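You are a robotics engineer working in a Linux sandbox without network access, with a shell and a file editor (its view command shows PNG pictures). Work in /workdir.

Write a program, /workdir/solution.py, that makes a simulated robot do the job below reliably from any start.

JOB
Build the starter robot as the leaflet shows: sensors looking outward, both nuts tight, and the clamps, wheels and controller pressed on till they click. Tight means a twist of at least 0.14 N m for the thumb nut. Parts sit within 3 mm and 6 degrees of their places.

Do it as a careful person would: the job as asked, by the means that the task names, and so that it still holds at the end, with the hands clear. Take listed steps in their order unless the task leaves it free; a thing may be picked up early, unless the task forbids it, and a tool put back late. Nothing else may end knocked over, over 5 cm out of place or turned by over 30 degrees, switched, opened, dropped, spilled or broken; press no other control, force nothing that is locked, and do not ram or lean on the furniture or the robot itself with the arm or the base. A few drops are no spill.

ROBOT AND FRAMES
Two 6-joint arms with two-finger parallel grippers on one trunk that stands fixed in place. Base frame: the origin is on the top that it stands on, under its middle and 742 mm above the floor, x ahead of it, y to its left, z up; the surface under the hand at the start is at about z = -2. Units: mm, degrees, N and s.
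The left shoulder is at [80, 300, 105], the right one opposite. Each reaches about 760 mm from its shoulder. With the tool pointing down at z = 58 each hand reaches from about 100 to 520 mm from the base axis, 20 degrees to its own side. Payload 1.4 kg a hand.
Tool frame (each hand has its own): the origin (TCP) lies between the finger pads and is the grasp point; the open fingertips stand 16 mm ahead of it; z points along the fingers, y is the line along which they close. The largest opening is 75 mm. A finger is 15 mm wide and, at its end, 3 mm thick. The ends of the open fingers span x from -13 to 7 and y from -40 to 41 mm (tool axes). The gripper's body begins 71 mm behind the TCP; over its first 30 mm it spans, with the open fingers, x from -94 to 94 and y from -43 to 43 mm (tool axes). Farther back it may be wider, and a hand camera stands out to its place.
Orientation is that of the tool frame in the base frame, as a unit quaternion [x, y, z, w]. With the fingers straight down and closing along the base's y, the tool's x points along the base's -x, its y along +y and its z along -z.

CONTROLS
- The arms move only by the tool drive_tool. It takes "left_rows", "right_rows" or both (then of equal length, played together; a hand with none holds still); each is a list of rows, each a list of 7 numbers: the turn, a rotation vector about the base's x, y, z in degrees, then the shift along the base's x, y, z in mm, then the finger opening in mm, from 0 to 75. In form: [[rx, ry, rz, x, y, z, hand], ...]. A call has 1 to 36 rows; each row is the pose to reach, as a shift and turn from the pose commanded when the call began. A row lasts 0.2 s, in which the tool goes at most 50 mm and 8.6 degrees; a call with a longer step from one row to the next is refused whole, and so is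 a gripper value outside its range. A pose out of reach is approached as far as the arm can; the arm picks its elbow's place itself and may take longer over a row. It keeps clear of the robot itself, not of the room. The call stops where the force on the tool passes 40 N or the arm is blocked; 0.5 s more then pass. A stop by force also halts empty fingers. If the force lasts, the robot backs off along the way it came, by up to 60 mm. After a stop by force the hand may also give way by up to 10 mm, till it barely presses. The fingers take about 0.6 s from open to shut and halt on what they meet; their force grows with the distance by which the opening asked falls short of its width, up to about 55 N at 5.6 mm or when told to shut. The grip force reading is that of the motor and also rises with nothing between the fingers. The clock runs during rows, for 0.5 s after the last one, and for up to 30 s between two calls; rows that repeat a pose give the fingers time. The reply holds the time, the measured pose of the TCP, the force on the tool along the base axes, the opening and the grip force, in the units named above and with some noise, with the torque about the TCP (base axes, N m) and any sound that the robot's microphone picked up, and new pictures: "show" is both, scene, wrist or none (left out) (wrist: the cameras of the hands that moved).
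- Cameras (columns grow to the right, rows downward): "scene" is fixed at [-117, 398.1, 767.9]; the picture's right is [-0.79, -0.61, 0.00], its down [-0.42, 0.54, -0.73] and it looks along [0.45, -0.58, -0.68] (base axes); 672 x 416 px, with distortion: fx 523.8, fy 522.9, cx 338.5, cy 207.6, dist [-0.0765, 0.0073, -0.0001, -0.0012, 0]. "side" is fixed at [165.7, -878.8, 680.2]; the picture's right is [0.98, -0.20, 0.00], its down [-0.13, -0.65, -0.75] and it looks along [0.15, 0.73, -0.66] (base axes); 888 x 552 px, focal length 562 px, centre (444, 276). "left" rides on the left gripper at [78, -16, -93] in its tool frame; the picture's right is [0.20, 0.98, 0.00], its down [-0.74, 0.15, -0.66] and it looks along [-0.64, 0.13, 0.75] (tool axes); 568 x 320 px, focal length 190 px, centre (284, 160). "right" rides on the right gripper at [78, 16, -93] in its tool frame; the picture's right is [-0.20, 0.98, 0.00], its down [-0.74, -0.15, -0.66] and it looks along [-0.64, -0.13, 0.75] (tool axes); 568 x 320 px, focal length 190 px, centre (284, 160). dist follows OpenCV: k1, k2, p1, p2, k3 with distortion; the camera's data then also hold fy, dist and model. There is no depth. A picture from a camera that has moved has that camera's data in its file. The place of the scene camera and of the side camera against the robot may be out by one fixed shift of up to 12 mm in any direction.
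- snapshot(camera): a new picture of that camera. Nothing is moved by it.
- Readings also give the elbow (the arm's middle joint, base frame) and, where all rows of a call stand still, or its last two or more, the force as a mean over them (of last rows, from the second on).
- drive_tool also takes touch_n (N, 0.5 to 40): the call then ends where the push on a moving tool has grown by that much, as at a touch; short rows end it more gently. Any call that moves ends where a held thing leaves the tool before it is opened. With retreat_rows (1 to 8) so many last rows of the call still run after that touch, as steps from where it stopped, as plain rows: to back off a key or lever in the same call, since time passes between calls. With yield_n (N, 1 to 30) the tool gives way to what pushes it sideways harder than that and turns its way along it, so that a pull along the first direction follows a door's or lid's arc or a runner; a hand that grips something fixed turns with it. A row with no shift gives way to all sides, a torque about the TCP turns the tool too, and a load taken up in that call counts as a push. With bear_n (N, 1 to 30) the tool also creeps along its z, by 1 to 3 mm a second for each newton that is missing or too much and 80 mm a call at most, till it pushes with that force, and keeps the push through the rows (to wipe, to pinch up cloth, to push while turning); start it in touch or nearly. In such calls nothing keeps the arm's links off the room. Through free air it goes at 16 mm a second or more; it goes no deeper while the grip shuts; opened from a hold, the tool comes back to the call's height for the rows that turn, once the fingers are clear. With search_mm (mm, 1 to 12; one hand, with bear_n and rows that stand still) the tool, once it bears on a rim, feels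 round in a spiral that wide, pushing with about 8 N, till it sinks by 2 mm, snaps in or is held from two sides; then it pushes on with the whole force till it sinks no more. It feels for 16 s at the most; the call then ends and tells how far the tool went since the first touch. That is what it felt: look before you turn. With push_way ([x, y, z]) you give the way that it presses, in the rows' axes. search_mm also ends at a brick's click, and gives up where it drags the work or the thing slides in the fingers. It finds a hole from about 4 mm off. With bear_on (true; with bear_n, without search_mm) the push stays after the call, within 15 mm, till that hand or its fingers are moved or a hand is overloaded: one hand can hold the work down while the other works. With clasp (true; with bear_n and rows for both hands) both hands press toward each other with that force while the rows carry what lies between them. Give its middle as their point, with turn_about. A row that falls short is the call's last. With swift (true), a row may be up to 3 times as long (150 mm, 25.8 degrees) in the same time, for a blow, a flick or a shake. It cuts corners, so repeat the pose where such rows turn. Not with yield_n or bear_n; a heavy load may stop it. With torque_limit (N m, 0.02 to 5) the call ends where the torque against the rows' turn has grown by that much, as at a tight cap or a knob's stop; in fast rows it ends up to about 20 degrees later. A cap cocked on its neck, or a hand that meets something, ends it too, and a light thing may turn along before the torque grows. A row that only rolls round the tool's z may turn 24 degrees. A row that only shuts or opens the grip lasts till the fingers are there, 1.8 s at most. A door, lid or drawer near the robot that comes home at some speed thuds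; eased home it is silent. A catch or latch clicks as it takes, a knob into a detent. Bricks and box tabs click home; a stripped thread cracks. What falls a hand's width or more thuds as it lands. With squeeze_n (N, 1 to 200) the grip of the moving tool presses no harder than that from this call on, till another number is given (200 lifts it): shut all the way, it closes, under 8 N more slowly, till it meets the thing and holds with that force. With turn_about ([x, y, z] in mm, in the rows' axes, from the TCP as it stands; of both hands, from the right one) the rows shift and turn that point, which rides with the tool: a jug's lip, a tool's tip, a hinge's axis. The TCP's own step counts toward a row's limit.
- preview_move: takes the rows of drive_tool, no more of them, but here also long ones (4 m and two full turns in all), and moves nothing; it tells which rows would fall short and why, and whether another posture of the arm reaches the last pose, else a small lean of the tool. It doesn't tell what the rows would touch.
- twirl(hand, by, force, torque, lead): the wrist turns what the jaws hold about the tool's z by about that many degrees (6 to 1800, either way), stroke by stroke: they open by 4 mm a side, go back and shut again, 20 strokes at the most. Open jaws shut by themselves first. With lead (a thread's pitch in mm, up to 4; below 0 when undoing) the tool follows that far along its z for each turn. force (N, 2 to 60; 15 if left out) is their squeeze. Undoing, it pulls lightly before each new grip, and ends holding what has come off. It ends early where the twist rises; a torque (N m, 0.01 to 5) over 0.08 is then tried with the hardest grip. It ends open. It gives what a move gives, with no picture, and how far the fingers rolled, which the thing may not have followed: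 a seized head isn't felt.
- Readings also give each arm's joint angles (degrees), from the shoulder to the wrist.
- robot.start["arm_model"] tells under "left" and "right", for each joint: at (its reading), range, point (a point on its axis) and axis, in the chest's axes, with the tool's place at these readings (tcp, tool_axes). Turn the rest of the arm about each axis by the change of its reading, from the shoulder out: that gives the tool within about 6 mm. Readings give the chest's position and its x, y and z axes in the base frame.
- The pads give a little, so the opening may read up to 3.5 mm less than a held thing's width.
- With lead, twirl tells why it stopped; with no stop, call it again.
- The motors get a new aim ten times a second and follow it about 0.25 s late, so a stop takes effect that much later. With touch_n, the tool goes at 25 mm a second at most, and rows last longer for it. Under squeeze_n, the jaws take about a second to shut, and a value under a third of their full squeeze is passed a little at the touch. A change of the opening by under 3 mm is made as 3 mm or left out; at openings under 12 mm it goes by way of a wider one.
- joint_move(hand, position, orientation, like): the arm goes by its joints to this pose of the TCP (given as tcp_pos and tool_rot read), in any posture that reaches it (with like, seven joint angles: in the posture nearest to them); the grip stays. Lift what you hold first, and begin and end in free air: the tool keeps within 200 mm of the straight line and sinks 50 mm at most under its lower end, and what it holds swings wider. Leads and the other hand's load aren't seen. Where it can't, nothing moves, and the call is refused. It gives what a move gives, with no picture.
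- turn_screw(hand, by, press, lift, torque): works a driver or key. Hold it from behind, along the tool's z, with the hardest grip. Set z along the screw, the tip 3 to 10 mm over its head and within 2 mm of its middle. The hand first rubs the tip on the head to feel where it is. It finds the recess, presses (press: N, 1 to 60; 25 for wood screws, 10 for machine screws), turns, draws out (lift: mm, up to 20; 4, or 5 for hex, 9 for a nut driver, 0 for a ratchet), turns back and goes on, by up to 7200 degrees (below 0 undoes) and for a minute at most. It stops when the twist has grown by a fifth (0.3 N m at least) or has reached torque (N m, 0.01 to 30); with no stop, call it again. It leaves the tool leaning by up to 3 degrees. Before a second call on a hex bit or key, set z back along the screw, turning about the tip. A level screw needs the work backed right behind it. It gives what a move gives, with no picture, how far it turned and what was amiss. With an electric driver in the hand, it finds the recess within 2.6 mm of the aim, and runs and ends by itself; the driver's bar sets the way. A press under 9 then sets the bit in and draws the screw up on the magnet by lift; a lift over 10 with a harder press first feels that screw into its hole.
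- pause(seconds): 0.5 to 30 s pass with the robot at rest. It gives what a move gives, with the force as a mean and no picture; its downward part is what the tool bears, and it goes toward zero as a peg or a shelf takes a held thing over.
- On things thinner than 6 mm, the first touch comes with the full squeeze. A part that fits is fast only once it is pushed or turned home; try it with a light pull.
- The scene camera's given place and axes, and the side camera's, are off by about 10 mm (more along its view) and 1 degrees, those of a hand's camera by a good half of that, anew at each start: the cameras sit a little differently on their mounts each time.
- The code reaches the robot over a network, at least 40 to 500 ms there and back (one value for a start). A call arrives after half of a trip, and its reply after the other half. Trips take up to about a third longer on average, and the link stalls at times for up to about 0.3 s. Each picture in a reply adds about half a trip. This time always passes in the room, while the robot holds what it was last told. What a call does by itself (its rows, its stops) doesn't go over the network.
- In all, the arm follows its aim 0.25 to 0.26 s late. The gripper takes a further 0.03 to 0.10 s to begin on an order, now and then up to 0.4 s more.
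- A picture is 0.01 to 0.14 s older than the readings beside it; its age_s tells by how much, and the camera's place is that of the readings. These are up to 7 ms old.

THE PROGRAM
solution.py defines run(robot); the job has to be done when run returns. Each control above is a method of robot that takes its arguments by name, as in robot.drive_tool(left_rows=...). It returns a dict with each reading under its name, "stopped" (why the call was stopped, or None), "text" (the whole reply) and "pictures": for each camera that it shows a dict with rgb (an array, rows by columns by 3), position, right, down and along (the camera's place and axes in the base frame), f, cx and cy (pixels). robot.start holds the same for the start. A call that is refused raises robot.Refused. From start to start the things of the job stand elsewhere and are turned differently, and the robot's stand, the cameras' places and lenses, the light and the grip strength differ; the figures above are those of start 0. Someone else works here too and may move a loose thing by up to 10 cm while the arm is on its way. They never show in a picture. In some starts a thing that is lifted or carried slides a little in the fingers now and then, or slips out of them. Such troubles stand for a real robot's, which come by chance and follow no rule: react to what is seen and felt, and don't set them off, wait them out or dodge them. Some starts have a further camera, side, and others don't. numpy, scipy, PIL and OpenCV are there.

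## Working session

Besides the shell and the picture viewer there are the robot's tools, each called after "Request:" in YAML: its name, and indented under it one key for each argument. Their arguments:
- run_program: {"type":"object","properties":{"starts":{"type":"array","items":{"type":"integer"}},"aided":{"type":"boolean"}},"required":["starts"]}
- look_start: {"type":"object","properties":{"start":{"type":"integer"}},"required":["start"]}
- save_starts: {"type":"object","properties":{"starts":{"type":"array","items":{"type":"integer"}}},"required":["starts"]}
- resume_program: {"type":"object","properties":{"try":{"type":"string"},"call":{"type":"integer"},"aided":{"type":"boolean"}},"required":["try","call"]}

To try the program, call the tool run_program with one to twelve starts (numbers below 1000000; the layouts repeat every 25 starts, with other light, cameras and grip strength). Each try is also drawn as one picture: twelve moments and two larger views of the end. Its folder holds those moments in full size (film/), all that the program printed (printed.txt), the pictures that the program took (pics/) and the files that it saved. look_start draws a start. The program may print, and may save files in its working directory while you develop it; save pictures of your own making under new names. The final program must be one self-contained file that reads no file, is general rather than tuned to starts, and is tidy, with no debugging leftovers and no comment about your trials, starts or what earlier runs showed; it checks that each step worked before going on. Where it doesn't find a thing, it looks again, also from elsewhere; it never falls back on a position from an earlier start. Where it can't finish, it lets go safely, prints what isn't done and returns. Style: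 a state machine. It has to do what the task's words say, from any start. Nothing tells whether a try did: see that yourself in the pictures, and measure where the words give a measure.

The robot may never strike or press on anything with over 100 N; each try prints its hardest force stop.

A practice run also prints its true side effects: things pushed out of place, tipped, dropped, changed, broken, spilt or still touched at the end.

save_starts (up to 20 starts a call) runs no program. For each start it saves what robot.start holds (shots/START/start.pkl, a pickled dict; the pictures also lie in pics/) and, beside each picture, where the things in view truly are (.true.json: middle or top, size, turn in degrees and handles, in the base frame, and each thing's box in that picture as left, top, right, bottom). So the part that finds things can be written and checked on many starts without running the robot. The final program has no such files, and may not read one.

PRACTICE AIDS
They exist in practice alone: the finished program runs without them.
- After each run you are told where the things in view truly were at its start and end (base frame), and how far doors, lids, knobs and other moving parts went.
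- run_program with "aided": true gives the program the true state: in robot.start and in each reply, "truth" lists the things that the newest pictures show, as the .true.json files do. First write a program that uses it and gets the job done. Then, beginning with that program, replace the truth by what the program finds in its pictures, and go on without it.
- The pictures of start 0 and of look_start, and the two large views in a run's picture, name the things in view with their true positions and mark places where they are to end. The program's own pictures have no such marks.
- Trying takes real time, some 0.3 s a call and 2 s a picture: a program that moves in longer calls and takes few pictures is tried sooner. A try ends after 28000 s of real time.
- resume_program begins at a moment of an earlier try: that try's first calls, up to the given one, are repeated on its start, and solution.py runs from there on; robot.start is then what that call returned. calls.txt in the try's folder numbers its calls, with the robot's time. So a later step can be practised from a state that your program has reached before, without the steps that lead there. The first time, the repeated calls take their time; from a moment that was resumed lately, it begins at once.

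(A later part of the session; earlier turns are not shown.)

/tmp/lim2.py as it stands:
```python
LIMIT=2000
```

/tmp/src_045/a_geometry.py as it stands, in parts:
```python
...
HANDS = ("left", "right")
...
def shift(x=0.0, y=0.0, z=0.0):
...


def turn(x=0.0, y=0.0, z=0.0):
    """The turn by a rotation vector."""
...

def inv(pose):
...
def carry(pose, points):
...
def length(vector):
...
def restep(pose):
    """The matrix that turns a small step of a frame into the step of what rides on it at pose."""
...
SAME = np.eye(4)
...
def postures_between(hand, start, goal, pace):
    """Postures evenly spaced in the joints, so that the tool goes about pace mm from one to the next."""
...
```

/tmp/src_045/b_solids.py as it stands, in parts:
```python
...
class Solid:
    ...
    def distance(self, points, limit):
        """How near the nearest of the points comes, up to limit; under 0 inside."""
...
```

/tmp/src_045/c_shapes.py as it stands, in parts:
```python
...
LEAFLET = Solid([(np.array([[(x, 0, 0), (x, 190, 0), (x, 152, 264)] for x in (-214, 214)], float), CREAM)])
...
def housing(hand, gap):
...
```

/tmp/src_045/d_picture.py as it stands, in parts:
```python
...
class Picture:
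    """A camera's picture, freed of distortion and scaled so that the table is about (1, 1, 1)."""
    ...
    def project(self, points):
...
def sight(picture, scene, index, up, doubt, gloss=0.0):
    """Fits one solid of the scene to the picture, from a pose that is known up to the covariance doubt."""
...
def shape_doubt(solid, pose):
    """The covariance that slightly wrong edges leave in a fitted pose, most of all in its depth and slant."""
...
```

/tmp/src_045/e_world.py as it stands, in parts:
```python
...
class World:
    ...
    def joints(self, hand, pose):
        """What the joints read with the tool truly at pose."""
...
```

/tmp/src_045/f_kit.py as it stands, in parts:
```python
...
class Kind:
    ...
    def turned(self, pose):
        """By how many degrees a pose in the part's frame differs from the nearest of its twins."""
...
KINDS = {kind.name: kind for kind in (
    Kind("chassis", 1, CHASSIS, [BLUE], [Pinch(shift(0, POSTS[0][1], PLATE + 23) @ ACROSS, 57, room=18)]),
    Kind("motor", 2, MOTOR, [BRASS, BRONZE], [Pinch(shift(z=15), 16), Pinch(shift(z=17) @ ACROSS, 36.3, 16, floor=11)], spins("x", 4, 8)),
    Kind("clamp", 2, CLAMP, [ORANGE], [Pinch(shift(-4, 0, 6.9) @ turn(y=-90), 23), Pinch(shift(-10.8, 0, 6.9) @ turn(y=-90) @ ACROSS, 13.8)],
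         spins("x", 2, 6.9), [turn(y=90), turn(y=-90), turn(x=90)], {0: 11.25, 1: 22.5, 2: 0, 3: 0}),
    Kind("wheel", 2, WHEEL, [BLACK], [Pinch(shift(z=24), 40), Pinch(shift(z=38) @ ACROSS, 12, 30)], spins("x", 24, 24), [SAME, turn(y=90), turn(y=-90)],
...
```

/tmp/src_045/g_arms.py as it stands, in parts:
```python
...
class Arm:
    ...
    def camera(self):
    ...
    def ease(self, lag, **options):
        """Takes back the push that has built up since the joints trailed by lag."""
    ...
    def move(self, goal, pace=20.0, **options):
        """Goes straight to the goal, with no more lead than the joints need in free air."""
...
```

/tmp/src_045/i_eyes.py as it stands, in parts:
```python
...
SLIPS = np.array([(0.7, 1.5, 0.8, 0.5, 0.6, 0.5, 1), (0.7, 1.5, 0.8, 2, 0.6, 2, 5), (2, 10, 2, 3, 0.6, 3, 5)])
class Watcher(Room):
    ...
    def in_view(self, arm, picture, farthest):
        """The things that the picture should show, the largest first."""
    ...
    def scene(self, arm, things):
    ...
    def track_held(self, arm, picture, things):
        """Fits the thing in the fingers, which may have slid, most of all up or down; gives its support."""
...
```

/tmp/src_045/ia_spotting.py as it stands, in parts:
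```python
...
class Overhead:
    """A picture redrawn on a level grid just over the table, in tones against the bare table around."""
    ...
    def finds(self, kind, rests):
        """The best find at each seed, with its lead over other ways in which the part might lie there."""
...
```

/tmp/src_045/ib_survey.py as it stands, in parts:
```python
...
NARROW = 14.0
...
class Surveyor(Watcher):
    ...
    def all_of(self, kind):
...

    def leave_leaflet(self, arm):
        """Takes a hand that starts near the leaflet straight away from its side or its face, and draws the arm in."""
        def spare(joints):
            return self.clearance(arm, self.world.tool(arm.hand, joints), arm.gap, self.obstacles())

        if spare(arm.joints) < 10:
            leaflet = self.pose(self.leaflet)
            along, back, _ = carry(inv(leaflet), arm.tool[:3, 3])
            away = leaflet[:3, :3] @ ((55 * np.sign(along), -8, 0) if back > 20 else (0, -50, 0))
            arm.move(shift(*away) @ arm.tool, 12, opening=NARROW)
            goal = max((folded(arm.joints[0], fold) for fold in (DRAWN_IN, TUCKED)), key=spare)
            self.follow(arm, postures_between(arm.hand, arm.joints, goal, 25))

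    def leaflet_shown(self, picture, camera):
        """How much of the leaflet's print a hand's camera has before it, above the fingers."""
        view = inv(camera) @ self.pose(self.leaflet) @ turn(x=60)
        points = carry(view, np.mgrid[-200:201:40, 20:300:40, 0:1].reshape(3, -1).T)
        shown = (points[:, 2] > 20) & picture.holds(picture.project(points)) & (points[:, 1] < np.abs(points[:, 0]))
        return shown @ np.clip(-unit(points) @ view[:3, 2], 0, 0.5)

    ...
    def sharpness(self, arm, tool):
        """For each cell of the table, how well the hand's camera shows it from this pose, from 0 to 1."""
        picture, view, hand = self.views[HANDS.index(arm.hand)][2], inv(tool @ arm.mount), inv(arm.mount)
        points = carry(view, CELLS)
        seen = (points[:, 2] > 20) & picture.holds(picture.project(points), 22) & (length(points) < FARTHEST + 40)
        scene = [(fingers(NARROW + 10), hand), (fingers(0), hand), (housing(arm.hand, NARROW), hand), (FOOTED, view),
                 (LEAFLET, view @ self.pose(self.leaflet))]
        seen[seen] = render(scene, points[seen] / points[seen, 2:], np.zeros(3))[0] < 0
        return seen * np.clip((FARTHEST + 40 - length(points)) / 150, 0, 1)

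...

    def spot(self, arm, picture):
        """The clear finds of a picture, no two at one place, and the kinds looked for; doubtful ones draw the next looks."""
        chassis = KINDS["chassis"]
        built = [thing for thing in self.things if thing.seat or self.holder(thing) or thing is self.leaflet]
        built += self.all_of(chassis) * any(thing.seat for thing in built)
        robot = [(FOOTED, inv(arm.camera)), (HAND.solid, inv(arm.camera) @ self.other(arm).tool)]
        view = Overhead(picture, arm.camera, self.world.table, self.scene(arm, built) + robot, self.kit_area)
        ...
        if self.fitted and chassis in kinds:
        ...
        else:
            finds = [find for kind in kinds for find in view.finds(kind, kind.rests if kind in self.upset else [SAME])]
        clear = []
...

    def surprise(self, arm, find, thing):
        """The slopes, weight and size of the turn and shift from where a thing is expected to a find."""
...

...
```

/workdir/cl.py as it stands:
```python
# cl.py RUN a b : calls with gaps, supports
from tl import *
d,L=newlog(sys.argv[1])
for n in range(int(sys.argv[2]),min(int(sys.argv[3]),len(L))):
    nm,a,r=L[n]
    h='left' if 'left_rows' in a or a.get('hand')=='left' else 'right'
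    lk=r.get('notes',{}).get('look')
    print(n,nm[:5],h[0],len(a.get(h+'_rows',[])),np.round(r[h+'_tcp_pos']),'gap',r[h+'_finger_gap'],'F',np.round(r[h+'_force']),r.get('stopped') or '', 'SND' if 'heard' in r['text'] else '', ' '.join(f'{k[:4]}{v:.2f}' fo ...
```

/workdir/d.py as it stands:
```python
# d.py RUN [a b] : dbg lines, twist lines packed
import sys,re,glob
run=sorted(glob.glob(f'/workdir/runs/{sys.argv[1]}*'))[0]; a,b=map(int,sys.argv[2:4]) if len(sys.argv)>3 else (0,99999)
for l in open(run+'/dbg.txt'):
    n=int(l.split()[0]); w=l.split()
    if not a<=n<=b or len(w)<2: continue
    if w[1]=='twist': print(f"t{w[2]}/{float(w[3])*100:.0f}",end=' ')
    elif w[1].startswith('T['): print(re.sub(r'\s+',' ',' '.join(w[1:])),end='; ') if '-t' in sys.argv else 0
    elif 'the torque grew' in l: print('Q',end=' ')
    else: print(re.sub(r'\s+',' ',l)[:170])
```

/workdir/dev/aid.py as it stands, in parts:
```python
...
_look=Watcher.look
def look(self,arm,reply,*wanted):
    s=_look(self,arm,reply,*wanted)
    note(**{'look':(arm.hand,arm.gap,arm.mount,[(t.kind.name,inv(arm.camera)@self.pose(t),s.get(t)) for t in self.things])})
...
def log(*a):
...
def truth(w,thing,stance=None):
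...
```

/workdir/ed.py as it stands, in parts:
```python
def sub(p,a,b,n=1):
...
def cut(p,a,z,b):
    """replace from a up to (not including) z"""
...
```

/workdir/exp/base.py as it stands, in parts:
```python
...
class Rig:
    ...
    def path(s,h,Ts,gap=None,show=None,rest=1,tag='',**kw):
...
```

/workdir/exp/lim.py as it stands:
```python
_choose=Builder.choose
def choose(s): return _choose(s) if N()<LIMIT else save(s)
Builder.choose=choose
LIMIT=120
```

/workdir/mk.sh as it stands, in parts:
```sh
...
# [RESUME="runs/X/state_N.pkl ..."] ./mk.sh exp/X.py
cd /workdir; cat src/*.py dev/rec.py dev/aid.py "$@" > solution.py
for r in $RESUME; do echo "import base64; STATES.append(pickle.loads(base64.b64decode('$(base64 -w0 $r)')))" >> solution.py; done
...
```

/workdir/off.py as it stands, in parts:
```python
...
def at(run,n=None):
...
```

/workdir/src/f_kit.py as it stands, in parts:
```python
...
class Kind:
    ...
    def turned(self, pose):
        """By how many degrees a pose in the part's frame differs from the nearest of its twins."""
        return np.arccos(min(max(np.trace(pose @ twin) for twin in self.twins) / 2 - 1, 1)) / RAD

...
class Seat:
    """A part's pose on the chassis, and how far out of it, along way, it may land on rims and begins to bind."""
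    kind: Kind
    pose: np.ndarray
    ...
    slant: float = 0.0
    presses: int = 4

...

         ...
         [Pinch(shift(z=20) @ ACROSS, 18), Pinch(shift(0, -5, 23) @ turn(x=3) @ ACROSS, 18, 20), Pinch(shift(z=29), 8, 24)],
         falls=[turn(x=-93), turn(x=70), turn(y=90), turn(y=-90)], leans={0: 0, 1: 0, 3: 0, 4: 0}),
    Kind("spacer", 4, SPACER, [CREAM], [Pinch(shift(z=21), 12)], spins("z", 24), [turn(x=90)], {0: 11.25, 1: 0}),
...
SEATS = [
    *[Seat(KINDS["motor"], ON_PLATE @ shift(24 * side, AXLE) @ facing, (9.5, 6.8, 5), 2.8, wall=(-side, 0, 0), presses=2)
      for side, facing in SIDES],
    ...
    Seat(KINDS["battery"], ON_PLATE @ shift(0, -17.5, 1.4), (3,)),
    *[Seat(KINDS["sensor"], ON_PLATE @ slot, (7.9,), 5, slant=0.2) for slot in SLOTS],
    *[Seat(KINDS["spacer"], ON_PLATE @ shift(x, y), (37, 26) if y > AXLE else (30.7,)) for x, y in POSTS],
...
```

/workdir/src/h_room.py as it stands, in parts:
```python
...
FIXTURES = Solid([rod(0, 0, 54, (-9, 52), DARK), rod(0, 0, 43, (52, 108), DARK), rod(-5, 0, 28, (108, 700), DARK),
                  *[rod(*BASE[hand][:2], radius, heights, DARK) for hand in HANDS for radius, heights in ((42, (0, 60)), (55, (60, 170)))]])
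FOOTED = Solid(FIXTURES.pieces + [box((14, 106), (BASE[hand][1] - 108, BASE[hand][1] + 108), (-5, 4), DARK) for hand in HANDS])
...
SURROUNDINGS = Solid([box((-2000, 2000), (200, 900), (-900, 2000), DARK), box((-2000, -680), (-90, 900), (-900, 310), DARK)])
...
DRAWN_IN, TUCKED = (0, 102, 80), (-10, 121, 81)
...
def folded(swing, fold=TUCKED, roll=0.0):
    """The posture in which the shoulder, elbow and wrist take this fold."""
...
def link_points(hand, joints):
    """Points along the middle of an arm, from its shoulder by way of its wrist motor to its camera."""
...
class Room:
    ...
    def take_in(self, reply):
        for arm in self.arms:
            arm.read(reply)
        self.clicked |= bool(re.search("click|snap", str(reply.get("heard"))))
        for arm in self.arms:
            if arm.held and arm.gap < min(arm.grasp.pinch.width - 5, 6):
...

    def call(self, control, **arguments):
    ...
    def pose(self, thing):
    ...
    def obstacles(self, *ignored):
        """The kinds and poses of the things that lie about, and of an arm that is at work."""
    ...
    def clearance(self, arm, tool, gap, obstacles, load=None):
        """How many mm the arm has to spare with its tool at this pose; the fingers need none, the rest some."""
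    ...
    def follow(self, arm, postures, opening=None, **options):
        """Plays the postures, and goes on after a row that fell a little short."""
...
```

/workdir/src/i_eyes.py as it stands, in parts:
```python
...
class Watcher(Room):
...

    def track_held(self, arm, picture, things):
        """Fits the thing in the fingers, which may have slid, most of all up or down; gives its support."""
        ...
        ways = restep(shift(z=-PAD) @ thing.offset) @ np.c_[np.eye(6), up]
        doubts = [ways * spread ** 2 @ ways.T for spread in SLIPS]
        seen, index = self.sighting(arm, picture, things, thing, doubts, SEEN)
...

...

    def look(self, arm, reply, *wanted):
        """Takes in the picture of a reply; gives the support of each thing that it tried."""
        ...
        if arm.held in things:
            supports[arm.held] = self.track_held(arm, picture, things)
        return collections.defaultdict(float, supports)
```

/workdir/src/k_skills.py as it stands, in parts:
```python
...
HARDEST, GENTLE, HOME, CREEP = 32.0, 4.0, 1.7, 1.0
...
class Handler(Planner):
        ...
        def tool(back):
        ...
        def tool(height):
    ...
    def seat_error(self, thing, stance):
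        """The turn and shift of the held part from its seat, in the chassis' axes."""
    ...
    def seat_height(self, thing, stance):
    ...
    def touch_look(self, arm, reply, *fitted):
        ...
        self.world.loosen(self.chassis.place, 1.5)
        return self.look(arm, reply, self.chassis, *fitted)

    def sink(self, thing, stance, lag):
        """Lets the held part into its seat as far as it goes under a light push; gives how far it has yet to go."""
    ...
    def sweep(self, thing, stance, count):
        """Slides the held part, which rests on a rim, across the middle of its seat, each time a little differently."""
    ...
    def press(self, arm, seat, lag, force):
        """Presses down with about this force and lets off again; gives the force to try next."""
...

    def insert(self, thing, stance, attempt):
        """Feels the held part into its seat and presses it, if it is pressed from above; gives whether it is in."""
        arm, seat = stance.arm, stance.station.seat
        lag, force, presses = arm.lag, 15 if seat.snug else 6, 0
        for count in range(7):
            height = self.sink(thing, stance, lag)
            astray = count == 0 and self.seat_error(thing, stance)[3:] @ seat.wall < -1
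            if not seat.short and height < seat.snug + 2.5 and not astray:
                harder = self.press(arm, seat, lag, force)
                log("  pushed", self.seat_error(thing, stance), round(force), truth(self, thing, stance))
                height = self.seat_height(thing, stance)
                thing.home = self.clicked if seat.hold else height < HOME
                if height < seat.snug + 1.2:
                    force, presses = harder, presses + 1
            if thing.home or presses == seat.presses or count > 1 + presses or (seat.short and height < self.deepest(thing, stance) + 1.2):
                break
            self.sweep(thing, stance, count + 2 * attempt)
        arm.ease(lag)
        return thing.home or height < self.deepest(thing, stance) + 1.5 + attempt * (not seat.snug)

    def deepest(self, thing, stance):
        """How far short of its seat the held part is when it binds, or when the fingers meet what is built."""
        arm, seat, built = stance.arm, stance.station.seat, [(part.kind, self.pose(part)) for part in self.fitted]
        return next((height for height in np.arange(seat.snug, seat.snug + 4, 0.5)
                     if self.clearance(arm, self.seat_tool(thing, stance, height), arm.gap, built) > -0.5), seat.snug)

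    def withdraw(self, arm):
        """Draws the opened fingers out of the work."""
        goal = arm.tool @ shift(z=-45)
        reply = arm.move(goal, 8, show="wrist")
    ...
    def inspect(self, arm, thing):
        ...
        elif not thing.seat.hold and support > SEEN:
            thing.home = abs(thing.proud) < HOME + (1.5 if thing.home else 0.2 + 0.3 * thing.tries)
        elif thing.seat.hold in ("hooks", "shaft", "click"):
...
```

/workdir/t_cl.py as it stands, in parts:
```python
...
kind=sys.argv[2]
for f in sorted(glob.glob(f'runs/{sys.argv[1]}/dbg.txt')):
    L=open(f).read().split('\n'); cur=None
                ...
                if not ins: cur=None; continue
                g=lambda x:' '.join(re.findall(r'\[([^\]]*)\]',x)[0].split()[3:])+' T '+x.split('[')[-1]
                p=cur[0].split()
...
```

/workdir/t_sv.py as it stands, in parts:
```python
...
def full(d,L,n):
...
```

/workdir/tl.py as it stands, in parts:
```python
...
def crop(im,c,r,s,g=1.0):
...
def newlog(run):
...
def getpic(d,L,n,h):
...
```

```bash
cd /workdir; cat > /tmp/e1.py <<'EOF'
import sys; sys.path.insert(0,'/workdir')
from ed import *
# 1, 2, 10: insertion
cut('k','    def insert(self','    def deepest(self','''    def insert(self, thing, stance, attempt):
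        """Feels the held part into its seat and presses it, if it is pressed from above; gives whether it is in."""
        arm, seat = stance.arm, stance.station.seat
        lag, force, presses = arm.lag, 15 if seat.snug else 6, 0
        for count in range(7):
            height = self.sink(thing, stance, lag)
            astray = count == 0 and self.seat_error(thing, stance)[3:] @ seat.wall < -1
            if not seat.short and height < seat.snug + 2.5 and not astray:
                harder = self.press(arm, seat, lag, force)
                log("  pushed", self.seat_error(thing, stance), round(force), truth(self, thing, stance))
                height = self.seat_height(thing, stance)
                if height < seat.snug + 1.2:
                    force, presses = harder, presses + 1
                thing.home = self.clicked if seat.hold else height < HOME and presses >= seat.presses[0]
            guided = height > seat.snug + 2.5 and self.guided(thing, stance, count)
            if (thing.home or guided or presses == seat.presses[1] or count > 1 + presses or
                    (seat.short and height < self.deepest(thing, stance) + 1.2)):
                break
            if height > HOME:
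                self.sweep(thing, stance, count + 2 * attempt)
        arm.ease(lag)
        return thing.home or guided or height < self.deepest(thing, stance) + 1.5 + attempt * (not seat.snug)

    def guided(self, thing, stance, sweeps):
        """Whether the held part is so far in, or so well lined up, that it slides on by itself once it is let go."""
        seat, miss = stance.station.seat, self.seat_error(thing, stance)[3:]
        return miss @ seat.way < seat.rims[-1] - 6.5 or (seat.hold == "hooks" and sweeps > 0 and miss[2] < 9.5 and abs(miss[0]) < 0.8)

''')
sub('f','    presses: int = 4','    presses: tuple = (0, 4)')
sub('f','wall=(-side, 0, 0), presses=2)','wall=(-side, 0, 0), presses=(0, 2))')
sub('f','(7.9,), 5, slant=0.2)','(7.9,), 5, slant=0.2, presses=(2, 4))')
sub('f','''how far out of it, along way, it may land on rims and begins to bind."""''','''how far out of it, along way, it may land on rims and begins to bind.
    What holds it, the wall that guides it in, the slant of a push on it, and the least and most presses that it gets."""''')
sub('k','HOME + (1.5 if thing.home else 0.2 + 0.3 * thing.tries)','HOME + 0.2 + 0.3 * (thing.tries + thing.home)')
sub('k','return self.look(arm, reply, self.chassis, *fitted)','return self.look(arm, reply, self.chassis, *fitted, slips=SLIPS[:2])')
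sub('i','def track_held(self, arm, picture, things):','def track_held(self, arm, picture, things, slips):')
sub('i','for spread in SLIPS]','for spread in slips]')
sub('i','def look(self, arm, reply, *wanted):','def look(self, arm, reply, *wanted, slips=SLIPS):')
sub('i','self.track_held(arm, picture, things)','self.track_held(arm, picture, things, slips)')
sub('dev/aid.py','''def look(self,arm,reply,*wanted):
    s=_look(self,arm,reply,*wanted)''','''def look(self,arm,reply,*wanted,**k):
    s=_look(self,arm,reply,*wanted,**k)''')
# 9
sub('f','np.arccos(min(max(np.trace(pose @ twin) for twin in self.twins) / 2 - 1, 1))','np.arccos(np.clip(max(np.trace(pose @ twin) for twin in self.twins) / 2 - 1, -1, 1))')
# 4
sub('f','falls=[turn(x=-93), turn(x=70), turn(y=90), turn(y=-90)], leans={0: 0, 1: 0, 3: 0, 4: 0})','falls=[turn(x=-90), turn(x=67), turn(y=90), turn(y=-90)], leans={0: 0, 1: 0, 2: 0, 3: 0, 4: 0})')
# 7
S='src/ib_survey.py'
sub(S,'(housing(arm.hand, NARROW), hand), (FOOTED, view),','(housing(arm.hand, NARROW), hand), (FIXTURES, view),')
sub(S,'robot = [(FOOTED, inv(arm.camera)),','robot = [(FIXTURES, inv(arm.camera)),')
# 3
sub(S,'view.finds(kind, kind.rests if kind in self.upset else [SAME])]','view.finds(kind, self.likely_rests(kind))]')
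sub(S,'''    def spot(self, arm, picture):''','''    def likely_rests(self, kind):
        """Parts lie as they were laid out till one is upset; none is on a stand once all its stands are empty."""
        stands = self.all_of(KINDS.get(kind.name + " stand"))
        return kind.rests[len(stands) >= kind.count:] if kind in self.upset else [SAME]

    def spot(self, arm, picture):''')
# 8
cut(S,'    def leave_leaflet(self','    def leaflet_shown(self','''    def leave_leaflet(self, arm):
        """Takes a hand that starts near the leaflet straight away from its side or its face, and draws the arm in."""
        leaflet = self.pose(self.leaflet)

        def room(joints):
            links = carry(inv(leaflet), link_points(arm.hand, joints)[7:])
            return min(SURROUNDINGS.distance(links, 130), LEAFLET.distance(links, 130)) - abs(joints[0] - arm.joints[0]) / 3

        if self.clearance(arm, arm.tool, arm.gap, self.obstacles()) < 10:
            along, back, _ = carry(inv(leaflet), arm.tool[:3, 3])
            away = leaflet[:3, :3] @ ((55 * np.sign(along), -8, 0) if back > 20 else (0, -50, 0))
            arm.move(shift(*away) @ arm.tool, 12, opening=NARROW)
            goal = max((folded(arm.joints[0] + swing, fold) for swing in range(-30, 31, 10) for fold in (DRAWN_IN, TUCKED)), key=room)
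            self.follow(arm, postures_between(arm.hand, arm.joints, goal, 25))

''')
sub('m','''        for arm in self.arms:
            self.leave_leaflet(arm)
        self.survey''','''        for arm in self.arms:
            with contextlib.suppress(Trouble):
                self.leave_leaflet(arm)
        self.survey''')
EOF
python3 /tmp/e1.py && ./mk.sh exp/b2.py exp/lim.py /tmp/lim2.py; cat off.py; sed -n '/def distance/,/^$/p' src/b_solids.py
```

```text
# offline restore: from off import *; w,L=at('039_start12',33)
from t_sv import *
import t_sv
def at(run,n=None):
    d,L=newlog(run); t_sv.REC=Rec(Fake(full(d,L,0))); w=Builder(t_sv.REC)
    ns=sorted(int(re.findall(r'_(\d+).pkl',f)[0]) for f in glob.glob(d+'/state_*.pkl')); n=max(k for k in ns if n is None or k<=n)
    w.take_in(L[n][2]); restore(w,pickle.load(open(f'{d}/state_{n}.pkl','rb'))); return w,L
def show(w):
    print('; '.join(f"{t.kind.name} {w.middle(t)[:2].round().astype(int).tolist()} {yaw_of(w.pose(t)):.0f}{'' if t.sure or not w.loose(t) else '?'}{'' if t.offset is SAME else '*'}" for t in w.things if not t.seat))
import tl,time
tl.log=lambda *a:print(*a); tl.tilts=tilts
def why(w,arm,T,gap=14,obs=None,load=None):
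    b=w.clearance(arm,T,gap,[],load); return round(float(b),1),[(ob[0].name,round(float(v),1)) for ob in (w.obstacles() if obs is None else obs) if (v:=w.clearance(arm,T,gap,[ob],load))<min(b,3)]
def whys(w,s,k=6):
    for side in (0,1):
      c=s.costs[side]
      for j in np.argsort(c.ravel())[:k]:
        i,tw=np.unravel_index(j,c.shape); p=s.kind.grasps[i].pinch; tool=w.over_floor(s.tools[i,tw],p)
        if np.isfinite(c[i,tw]): print(side,round(c[i,tw],1),p.width,tool[:3,2],round(tool[2,3]-s.tools[i,tw,2,3],1),[why(w,w.arms[side],T,p.width+3 if s.seat else p.gap,s.obstacles) for T in (tool,s.hovers[i,tw])])
    def distance(self, points, limit):
        """How near the nearest of the points comes, up to limit; under 0 inside."""
        near = points[((points > self.low - limit) & (points < self.high + limit)).all(1)]
        if not len(near):
            return limit
        return min(np.maximum.reduceat(self.normals @ near.T - self.offsets[:, None], self.first[:-1]).min(), limit)
```

```bash
cd /workdir; cat > /tmp/e2.py <<'EOF'
import sys; sys.path.insert(0,'/workdir')
from ed import *
sub('k','guided = height > seat.snug + 2.5 and self.guided(thing, stance, count)','guided = (seat.short or height > seat.snug + 2.5) and self.guided(thing, stance, count)')
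S='src/ib_survey.py'
sub(S,'''    def surprise(self, arm, find, thing):''','''    def close_find(self, arm, picture, thing):
        """The best find, in any rest, where a close picture should show a part; or None."""
        middle = self.middle(thing)
        view = Overhead(picture, arm.camera, self.world.table, self.scene(arm, []), lambda points: 1.0 * (length(points - middle) < 75))
        finds = [find for find in view.finds(thing.kind, thing.kind.rests) if length(carry(arm.camera, find.middle) - middle) < 25]
        return max(finds, key=lambda find: find.score, default=None)

    def surprise(self, arm, find, thing):''')
EOF
python3 /tmp/e2.py && ./mk.sh exp/b2.py exp/lim.py /tmp/lim2.py; cat t_sv.py | head -40; cat tl.py | head -60; python3 d.py 045_start17 990 1030
```

```text
# t_sv.py RUN... : replay the first survey, keep all finds with their errors in /tmp/sv_RUN.pkl
from tl import *
import time
exec(open('dev/rec.py').read()); exec(open('dev/aid.py').read())
def full(d,L,n):
    r=dict(L[n][2]); r['pictures']={h:getpic(d,L,n,h) for h in r.get('pictures',{})}; return r
class Fake:
    Refused=Exception
    def __init__(s,r): s.start=r
OUT=[]
_f=Overhead.finds
def finds(s,kind,rests):
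    for f in _f(s,kind,rests):
        m=carry(s.camera,f.middle); e=min([length(m[:2]-p[:2]) for k,p in KNOWN if k==kind.name],default=999)
        OUT.append(dict(run=run,n=N()-1,k=kind.name,m=m,sup=f.support,hue=f.hue,shown=f.shown,e=e,dist=length(f.middle),lead=f.lead)); yield f
Overhead.finds=finds
if __name__=='__main__':
  for run in sys.argv[1:]:
    d,L=newlog(run); REC=Rec(Fake(full(d,L,0))); w=Surveyor(REC); OUT.clear()
    last=min(int(re.findall(r'_(\d+).pkl',f)[0]) for f in glob.glob(d+'/state_*.pkl')); s=pickle.load(open(f'{d}/state_{last}.pkl','rb'))
    x,y,a=[s['state'][t[1]] for t in s['things'] if t[0]=='leaflet'][0]
    KNOWN=[(t[0],s['state'][t[1]]) for t in s['things'] if t[5]>1.4]+[(NAMES[t['name']],np.array(t['centre'])) for e in L[:last] for t in e[2].get('truth',[]) if t['name'] in NAMES]
    w.leaflet=w.add(KINDS['leaflet'],SAME,shift(x,y)@turn(z=a),0)
    for n,(nm,a,r) in enumerate(L[:last+1]):
        if 'refused' in r: continue
        w.take_in(r); REC.log.append(L[n])
        for arm in w.arms:
            if a.get('show')=='wrist' and arm.hand in r['pictures']: w.scan(arm,full(d,L,n))
    report(w); pickle.dump((OUT,getattr(w,'odd',None),getattr(w,'shown',None),[(t.kind.name,w.pose(t)) for t in w.things]),open(f'/tmp/sv{os.environ.get("TAG","")}_{run}.pkl','wb'))
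import sys,glob,pickle,os
for f in sorted(glob.glob('/workdir/src/*.py')): exec(compile(open(f).read(),f,'exec'))
from montage import montage
np.set_printoptions(precision=2,suppress=True,linewidth=200)
def load(run):
    L=pickle.load(open(f'/workdir/runs/{run}/log.pkl','rb'))
    for d in L:
        for p in d['pictures'].values(): p['rgb']=cv2.imdecode(p['rgb'],1)
    return L
def campose(p):
    T=np.eye(4);T[:3,0]=p['right'];T[:3,1]=p['down'];T[:3,2]=p['along'];T[:3,3]=p['position']
    u,_,v=np.linalg.svd(T[:3,:3]);T[:3,:3]=u@v
    return T
def proj(p,X):
    c=carry(inv(campose(p)),X);return c[...,:2]/c[...,2:]*p['f']+[p['cx'],p['cy']]
def crop(im,c,r,s,g=1.0):
    M=np.array([[s,0,(r-c[0])*s],[0,s,(r-c[1])*s]],float)
    o=cv2.warpAffine(im,M,(int(2*r*s),int(2*r*s)),flags=cv2.INTER_CUBIC)
    return (255*(o[...,::-1]/255.)**g).astype(np.uint8)
def rd(d,h):
    T=shift(*d[h+'_tcp_pos']); T[:3,:3]=Rotation.from_quat(d[h+'_tool_rot']).as_matrix(); return T

def newlog(run):
    d=glob.glob(f'/workdir/runs/{run}*')[0] if not os.path.isdir(f'/workdir/runs/{run}') else f'/workdir/runs/{run}'
    return d,pickle.load(open(d+'/log.pkl','rb'))
def getpic(d,L,n,h):
    fs=sorted(glob.glob(f'{d}/pics/*_{h}.png'),key=lambda f:int(os.path.basename(f).split('_')[0])); ns=[i for i,e in enumerate(L) if h in e[2].get('pictures',{})]
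    p=dict(L[n][2]['pictures'][h]); p['rgb']=cv2.imread(fs[ns.index(n)-len(ns)])[...,::-1].copy(); return p
def draw(p,scene,box,s,which=None,g=.8):
    pic=Picture(p); x0,y0,x1,y1=box
    im=(np.clip(pic.rgb*.72,0,1)**g*255).astype(np.uint8)[y0:y1,x0:x1,::-1]
    im=cv2.resize(im,None,fx=s,fy=s,interpolation=cv2.INTER_CUBIC)
    for i in (range(len(scene)) if which is None else which):
        if carry(scene[i][1],scene[i][0].middle)[2]<20: continue
        try: m=Match(pic,scene,i,np.array([0,0,-1.]),2,2.5)
        except Exception: continue
        for q in (m.pixels+.5-(x0,y0))*s-.5: cv2.circle(im,tuple(np.rint(q).astype(int).tolist()),0 if s<3 else 1,[(0,255,0),(255,0,255),(0,0,255),(255,255,0)][i%4],-1)
    return im
996 leaflet [431.7 -30.8] -139 665 
1006 leaflet [431.7 -30.8] -139 648 
1011 leaflet [431.7 -30.8] -139 597 
1015 plan nut 0 left [366.9 55.5] [313.2 153.5] [0, 0] 
1027 picked -1.1 [ 0. -0.1 0. -1.1 -0.5 -2. ] 
```

```bash
cd /workdir; cat > t_cf.py <<'EOF'
# t_cf.py RUN[:kind]... : close_find on the first picture of each pick
from off import *
t_sv.KNOWN=[]; t_sv.run=''
for a in sys.argv[1:]:
    run,_,only=a.partition(':')
    d,L=newlog(run); out=[]
    for l in open(d+'/dbg.txt'):
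        p=l.split()
        if p[1]!='plan' or (only and p[2] not in only.split(',')): continue
        n=int(p[0]); w,_=at(run,n); arm=w.arms[HANDS.index(p[4])]
        if arm.held: continue
        xy=np.array(re.findall(r'\[([^\]]*)\]',l)[0].split(),float)
        th=min([t for t in w.all_of(KINDS[p[2]]) if not t.seat],key=lambda t:length(w.middle(t)[:2]-xy))
        m=next((i for i in range(n+1,min(n+9,len(L))) if arm.hand in L[i][2].get('pictures',{})),None)
        if m is None: continue
        w.take_in(L[m][2]); t0=time.time()
        pic=Picture(getpic(d,L,m,arm.hand)); s=w.look(arm,full(d,L,m),th)[th]
        f=w.close_find(arm,pic,th); k=th.kind; ri=lambda r:[i for i,x in enumerate(k.rests) if x is r][0]
        out.append(f"{m} {p[2]}{ri(th.offset)} s{s:.2f}: "+(f"{ri(f.rest)} d{k.turned(inv(w.pose(th))@arm.camera@f.pose):.0f} s{f.support:.2f} l{f.lead:.2f}" if f else '-')+('' if f and k.turned(inv(w.pose(th))@arm.camera@f.pose)<20 and f.rest is th.offset else ' <<<'))
    print(run,' | '.join(out))
EOF
time python3 t_cf.py 045_start17 045_start12:deck 045_start10:controller
```

```text
Traceback (most recent call last):
  File "/workdir/t_cf.py", line 9, in <module>
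    if p[1]!='plan' or (only and p[2] not in only.split(',')): continue
       ~^^^
IndexError: list index out of range

real	0m48.578s
user	0m49.698s
sys	0m0.571s
```

```bash
cd /workdir; sed -i "s/if p\[1\]!='plan'/if len(p)<3 or p[1]!='plan'/" t_cf.py; time (python3 t_cf.py 045_start17 & python3 t_cf.py 045_start12:deck 045_start10:controller; wait)
```

```text
045_start12 898 deck0 s0.56: 0 d0 s0.55 l0.30 | 919 deck0 s0.62: 0 d0 s0.62 l0.30 | 931 deck0 s0.60: 0 d1 s0.60 l0.30 | 948 deck0 s0.61: 0 d0 s0.60 l0.30 | 963 deck0 s0.59: 0 d1 s0.59 l0.30 | 975 deck0 s0.60: 0 d0 s0.59 l0.30 | 987 deck0 s0.62: 0 d1 s0.60 l0.30
045_start10 1345 controller0 s0.67: 0 d1 s0.64 l0.30 | 1364 controller1 s0.33: 1 d0 s0.28 l0.02 | 1375 controller1 s0.45: 1 d1 s0.40 l0.03 | 1396 controller2 s0.55: 2 d1 s0.47 l0.12 | 1424 controller1 s0.45: 1 d1 s0.23 l0.04 | 1447 controller3 s0.51: 3 d0 s0.46 l0.09 | 1472 controller1 s0.42: 1 d5 s0.39 l0.08 | 1494 controller2 s0.55: 2 d1 s0.49 l0.14 | 1538 controller2 s0.50: 2 d1 s0.46 l0.08 | 1558 controller2 s0.35: - <<< | 1587 controller1 s0.32: - <<<
045_start17 8 motor0 s0.62: 0 d1 s0.55 l0.30 | 33 motor0 s0.66: 0 d1 s0.57 l0.30 | 59 clamp0 s0.68: 0 d2 s0.61 l0.30 | 81 clamp1 s0.83: 1 d1 s0.77 l0.09 | 114 clamp0 s0.65: 0 d1 s0.61 l0.30 | 137 clamp0 s0.74: 0 d0 s0.66 l0.30 | 161 clamp1 s0.79: 1 d0 s0.73 l0.07 | 161 clamp1 s0.79: 1 d0 s0.73 l0.07 | 161 clamp1 s0.79: 1 d0 s0.73 l0.07 | 186 clamp1 s0.73: 1 d1 s0.67 l0.17 | 218 wheel0 s0.69: 0 d179 s0.60 l0.03 <<< | 221 wheel0 s0.82: 0 d1 s0.77 l0.30 | 257 wheel0 s0.74: 0 d26 s0.34 l0.24 <<< | 293 battery0 s0.80: 0 d0 s0.78 l0.30 | 314 battery0 s0.89: 0 d0 s0.86 l0.30 | 334 sensor0 s0.68: 0 d1 s0.65 l0.30 | 357 sensor0 s0.73: 1 d89 s0.33 l0.06 <<< | 378 sensor0 s0.64: 0 d1 s0.62 l0.30 | 426 sensor0 s0.53: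 - <<< | 438 sensor0 s0.50: - <<< | 457 sensor0 s0.71: 0 d2 s0.66 l0.30 | 481 spacer0 s0.63: 1 d90 s0.23 l0.01 <<< | 509 spacer0 s0.70: 0 d1 s0.59 l0.30 | 542 spacer0 s0.15: - <<< | 545 spacer0 s0.78: 0 d2 s0.72 l0.30 | 577 spacer0 s0.68: 0 d7 s0.55 l0.30 | 613 deck0 s0.57: 0 d0 s0.55 l0.30 | 633 deck1 s0.71: 0 d1 s0.70 l0.30 <<< | 657 nut0 s0.69: 0 d5 s0.65 l0.19 | 671 nut0 s0.63: 0 d1 s0.60 l0.11 | 1016 nut0 s0.58: 2 d90 s0.29 l0.02 <<< | 1213 nut0 s0.68: 0 d4 s0.60 l0.01 | 1494 controller0 s0.62: 0 d0 s0.58 l0.30
real	0m54.212s
user	1m23.120s
sys	0m0.895s
```

```bash
cd /workdir; cat > /tmp/e3.py <<'EOF'
import sys; sys.path.insert(0,'/workdir')
from ed import *
cut('src/ib_survey.py','    def close_find(','    def surprise(','')
EOF
python3 /tmp/e3.py; cat > t_cf.py <<'EOF'
# t_cf.py RUN[:kind]... : supports of half-turned guesses on the first pictures of each pick
from off import *
t_sv.KNOWN=[]; t_sv.run=''
for a in sys.argv[1:]:
    run,_,only=a.partition(':')
    d,L=newlog(run); out=[]
    for l in open(d+'/dbg.txt'):
        p=l.split()
        if len(p)<3 or p[1]!='plan' or (only and p[2] not in only.split(',')): continue
        n=int(p[0]); w,_=at(run,n); arm=w.arms[HANDS.index(p[4])]
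        if arm.held: continue
        xy=np.array(re.findall(r'\[([^\]]*)\]',l)[0].split(),float)
        th=min([t for t in w.all_of(KINDS[p[2]]) if not t.seat],key=lambda t:length(w.middle(t)[:2]-xy))
        k=th.kind; ri=lambda r:[i for i,x in enumerate(k.rests) if x is r][0]; o=f"{n} {p[2]}{ri(th.offset)}"
        for m in [i for i in range(n+1,min(n+9,len(L))) if arm.hand in L[i][2].get('pictures',{})][:2]:
            w.take_in(L[m][2])
            pic=Picture(getpic(d,L,m,arm.hand)); s=w.look(arm,full(d,L,m),th)[th]
            things=w.in_view(arm,pic,300)
            if th not in things: continue
            scene=w.scene(arm,things); i=things.index(th); pose=scene[i][1]; solid=k.solid
            about=restep(shift(*-w.middle(th))@w.pose(th)); sup=[]
            for ax in (None,'x','y','z'):
                H=SAME if ax is None else shift(*solid.middle)@turn(**{ax:180})@shift(*-solid.middle)
                about=restep(shift(*-w.middle(th))@w.pose(th)@H)
                scene[i]=solid,pose@H
                sup.append(sight(pic,scene,i,arm.camera[2,:3],about*np.array([.7,.7,5,4,4,1.4])**2@about.T+shape_doubt(solid,pose@H),gloss=.6).support)
            o+=' '+'/'.join(f'{100*x:.0f}' for x in sup)
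        out.append(o)
    print(run[4:],' | '.join(out))
EOF
time (python3 t_cf.py 045_start{17,1,3,5,11}:nut,battery & python3 t_cf.py 045_start10:controller,nut,clamp 045_start15:sensor; wait)
```

```text
start17 292 battery0 80/72/73/80 79/74/74/79 | 313 battery0 89/80/80/89 88/80/79/88 | 656 nut0 69/54/57/71 68/51/52/69 | 667 nut0 64/52/51/63 66/47/50/65 | 1015 nut0 57/49/52/58 46/59/58/44 | 1212 nut0 68/64/64/68 67/62/63/68
start1 284 battery0 84/72/72/84 83/71/71/83 | 590 nut0 57/50/51/57 54/48/48/55 | 718 nut0 65/48/46/66 55/37/38/54 | 742 nut0 65/50/52/66 60/47/47/60
start3 270 battery0 74/68/67/74 71/66/66/70 | 292 battery0 85/75/76/85 85/76/75/85 | 615 nut0 62/44/43/64 65/45/46/64 | 775 nut0 60/49/47/61 60/43/43/59
start5 434 battery0 80/70/70/80 81/70/70/80 | 688 nut0 48/42/41/47 42/37/36/40 | 835 nut0 53/41/41/54 53/37/39/52
start11 330 battery0 82/68/69/82 83/71/69/82 | 686 nut0 58/51/52/58 51/45/45/51 | 820 nut0 65/59/59/65 60/55/54/61
start10 90 clamp0 74/75/39/39 75/75/38/38 | 111 clamp1 78/77/63/62 76/77/60/61 | 148 clamp0 73/73/49/47 75/77/51/48 | 169 clamp0 43/44/34/33 45/46/32/33 | 188 clamp1 86/86/68/69 74/75/57/58 | 300 clamp1 82/81/68/69 83/82/71/71 | 754 nut0 72/52/53/73 70/51/51/70 | 883 nut0 66/44/41/65 51/36/36/52 | 906 nut0 64/56/56/64 61/53/53/62 | 1342 controller0 66/21/20/40 61/22/24/37 | 1362 controller1 32/23/25/31 35/18/20/33 | 1373 controller1 44/24/30/41 46/27/24/46 | 1393 controller2 54/23/20/51 53/23/25/49 | 1423 controller1 41/18/20/38 50/21/17/45 | 1446 controller3 52/17/19/48 48/19/15/45 | 1470 controller1 42/27/25/38 52/29/29/49 | 1493 controller2 56/19/15/50 58/21/15/51 | 1537 controller2 49/33/32/45 55/42/41/50 | 1557 controller2 35/19/18/24 32/16/16/20 | 1584 controller1 30/25/23/25 28/21/17/24
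start15 340 sensor0 71/28/57/42 75/25/55/40 | 376 sensor0 56/34/32/32 69/39/39/40 | 403 sensor0 56/50/36/62 60/48/36/62 | 426 sensor0 62/28/55/41 71/28/56/42 | 460 sensor2 61/37/38/37 54/35/41/36
real	0m37.976s
user	1m7.674s
sys	0m0.372s
```

```bash
cd /workdir; python3 cl.py 045_start17 1016 1028 | cut -c1-70; python3 vz.py nut 4 34 045_start17:1016n 045_start17:1017n 045_start17:1020n 045_start17:1213n 045_start17:1214n && echo ok
```

```text
1016 drive l 15 [373.  46.  65.] gap 36.4 F [ 0. -0.  1.]   chas0.52 n
1017 drive l 3 [371.  49.  44.] gap 36.4 F [ 1. -1.  1.]   chas0.50 nu
1018 drive l 3 [373.  49.  39.] gap 36.4 F [-1.  0. -1.]   
1019 drive l 4 [373.  48.  30.] gap 36.4 F [ 1. -1. -0.]   chas0.47 nu
1020 drive l 5 [371.  48.  22.] gap 36.4 F [ 0. -0.  3.]   
1021 drive l 3 [369.  49.  10.] gap 36.4 F [1. 0. 4.]   
1022 drive l 3 [371.  49.  14.] gap 36.4 F [ 2. -2.  1.]   
1023 drive l 1 [369.  47.  13.] gap 36.4 F [ 2. -1.  1.]   
1024 drive l 1 [368.  48.  14.] gap 27.4 F [ 0. -0. -1.]   chas0.13 nu
1025 drive l 1 [369.  48.  14.] gap 20.9 F [0. 1. 0.]   
1026 drive l 3 [368.  47.  27.] gap 20.9 F [ 1.  0. -2.]   
1027 drive l 3 [368.  48.  62.] gap 20.9 F [-1. -0.  0.]   chas0.18 nu
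ok
```

View /tmp/m.png

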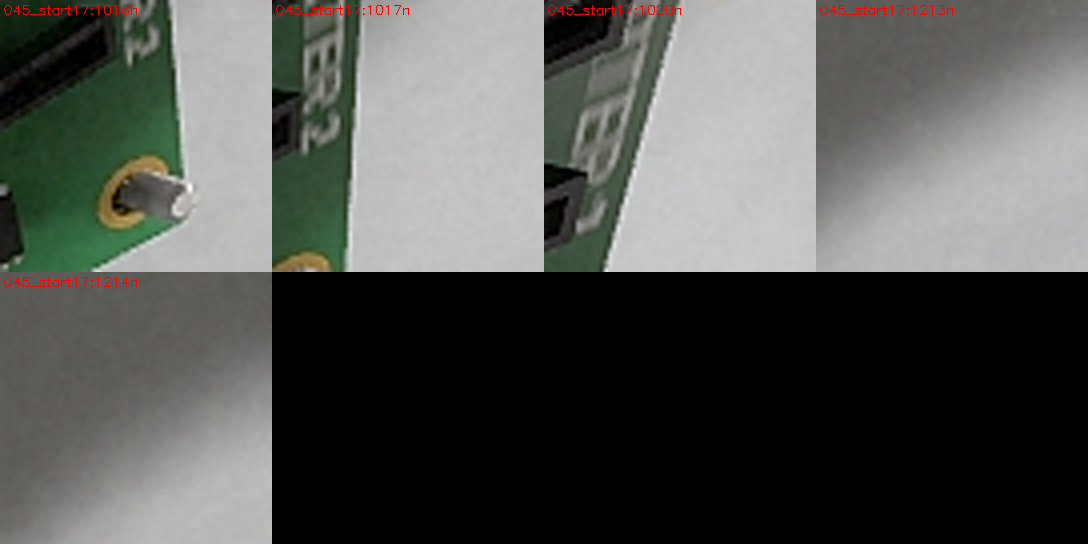

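```bash
cd /workdir; cat > vf.py <<'EOF'
# vf.py scale radius RUN:call... : crop between the fingers
from tl import *
s,r=float(sys.argv[1]),int(sys.argv[2]); ims=[]
for a in sys.argv[3:]:
    run,n=a.split(':'); n=int(n); d,L=newlog(run); h=[h for h in HANDS if h in L[n][2]['pictures']][0]
    p=getpic(d,L,n,h); lk=L[n][2]['notes']['look']; tcp=carry(inv(lk[2]),(0,0,25))
    c=min([carry(T,KINDS[k].solid.middle) for k,T,_ in lk[3]],key=lambda c:length(c-tcp)); px=Picture(p).project(c)
    im=crop(p['rgb'],px,r,s); cv2.putText(im,a,(2,12),0,.4,(0,0,255)); ims.append(im)
k=max(1,int(1100/(2*r*s))); ims+=[ims[0]*0]*(-len(ims)%k if len(ims)>k else 0)
cv2.imwrite('/tmp/m.png',np.vstack([np.hstack(ims[i:i+k]) for i in range(0,len(ims),k)]))
EOF
python3 vf.py 3 36 045_start17:{1016,1017,1019,1213,1214} && echo ok
```

```text
ok
```

View /tmp/m.png

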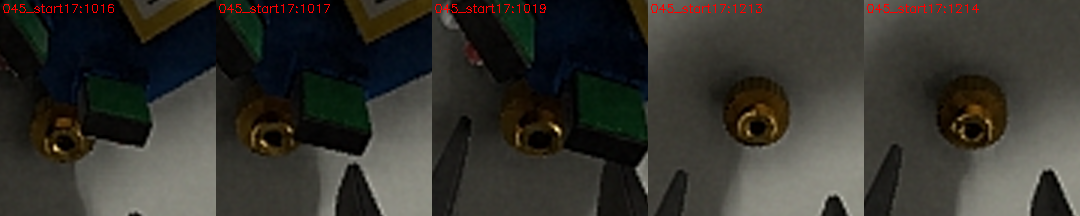

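```bash
cd /workdir; python3 d.py 045_start17 1027 1240 | grep -vE "^\S+ +(twist|T\[|in |above|wiggled)" | cut -c1-150 | head -20; python3 vf.py 3 36 045_start17:{657,672} 045_start5:{689,690} 045_start11:822 && echo ok
```

```text
1027 picked -1.1 [ 0. -0.1 0. -1.1 -0.5 -2. ] 
1120 TROUBLE Trouble('the nut does not go in') [('deliver', 2495), ('fit', 2255)] 
1122 plan nut 1 left [309. 153.] [312.1 151.4] [0] 
1201 TROUBLE Trouble('the nut does not go in') [('deliver', 2495), ('fit', 2255)] 
1208 set -0.1 
1210 release 8.0 0.2 
1212 plan nut 2 left [436.7 151.2] [312.1 150.5] [0, 0] 
1221 picked -1.5 [-0. -0.3 0. 0.2 -0.1 -1.5] Traceback (most recent call last):
  File "/workdir/vf.py", line 5, in <module>
    run,n=a.split(':'); n=int(n); d,L=newlog(run); h=[h for h in HANDS if h in L[n][2]['pictures']][0]
                                                     ~~~~~~~~~~~~~~~~~~~~~~~~~~~~~~~~~~~~~~~~~~~~~~^^^
IndexError: list index out of range
```

View /tmp/m.png

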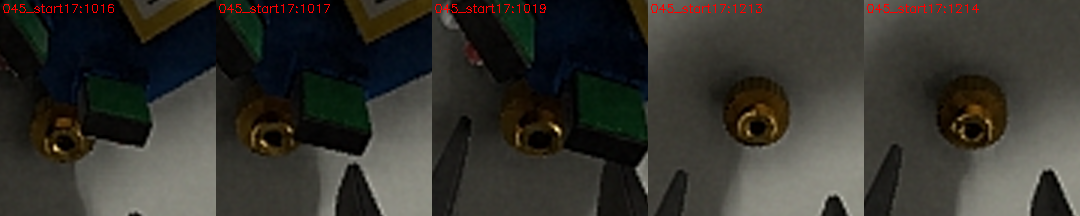

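```bash
cd /workdir; python3 vf.py 3 36 045_start17:{657,658} 045_start5:{689,690} 045_start1:743 && echo ok
```

```text
ok
```

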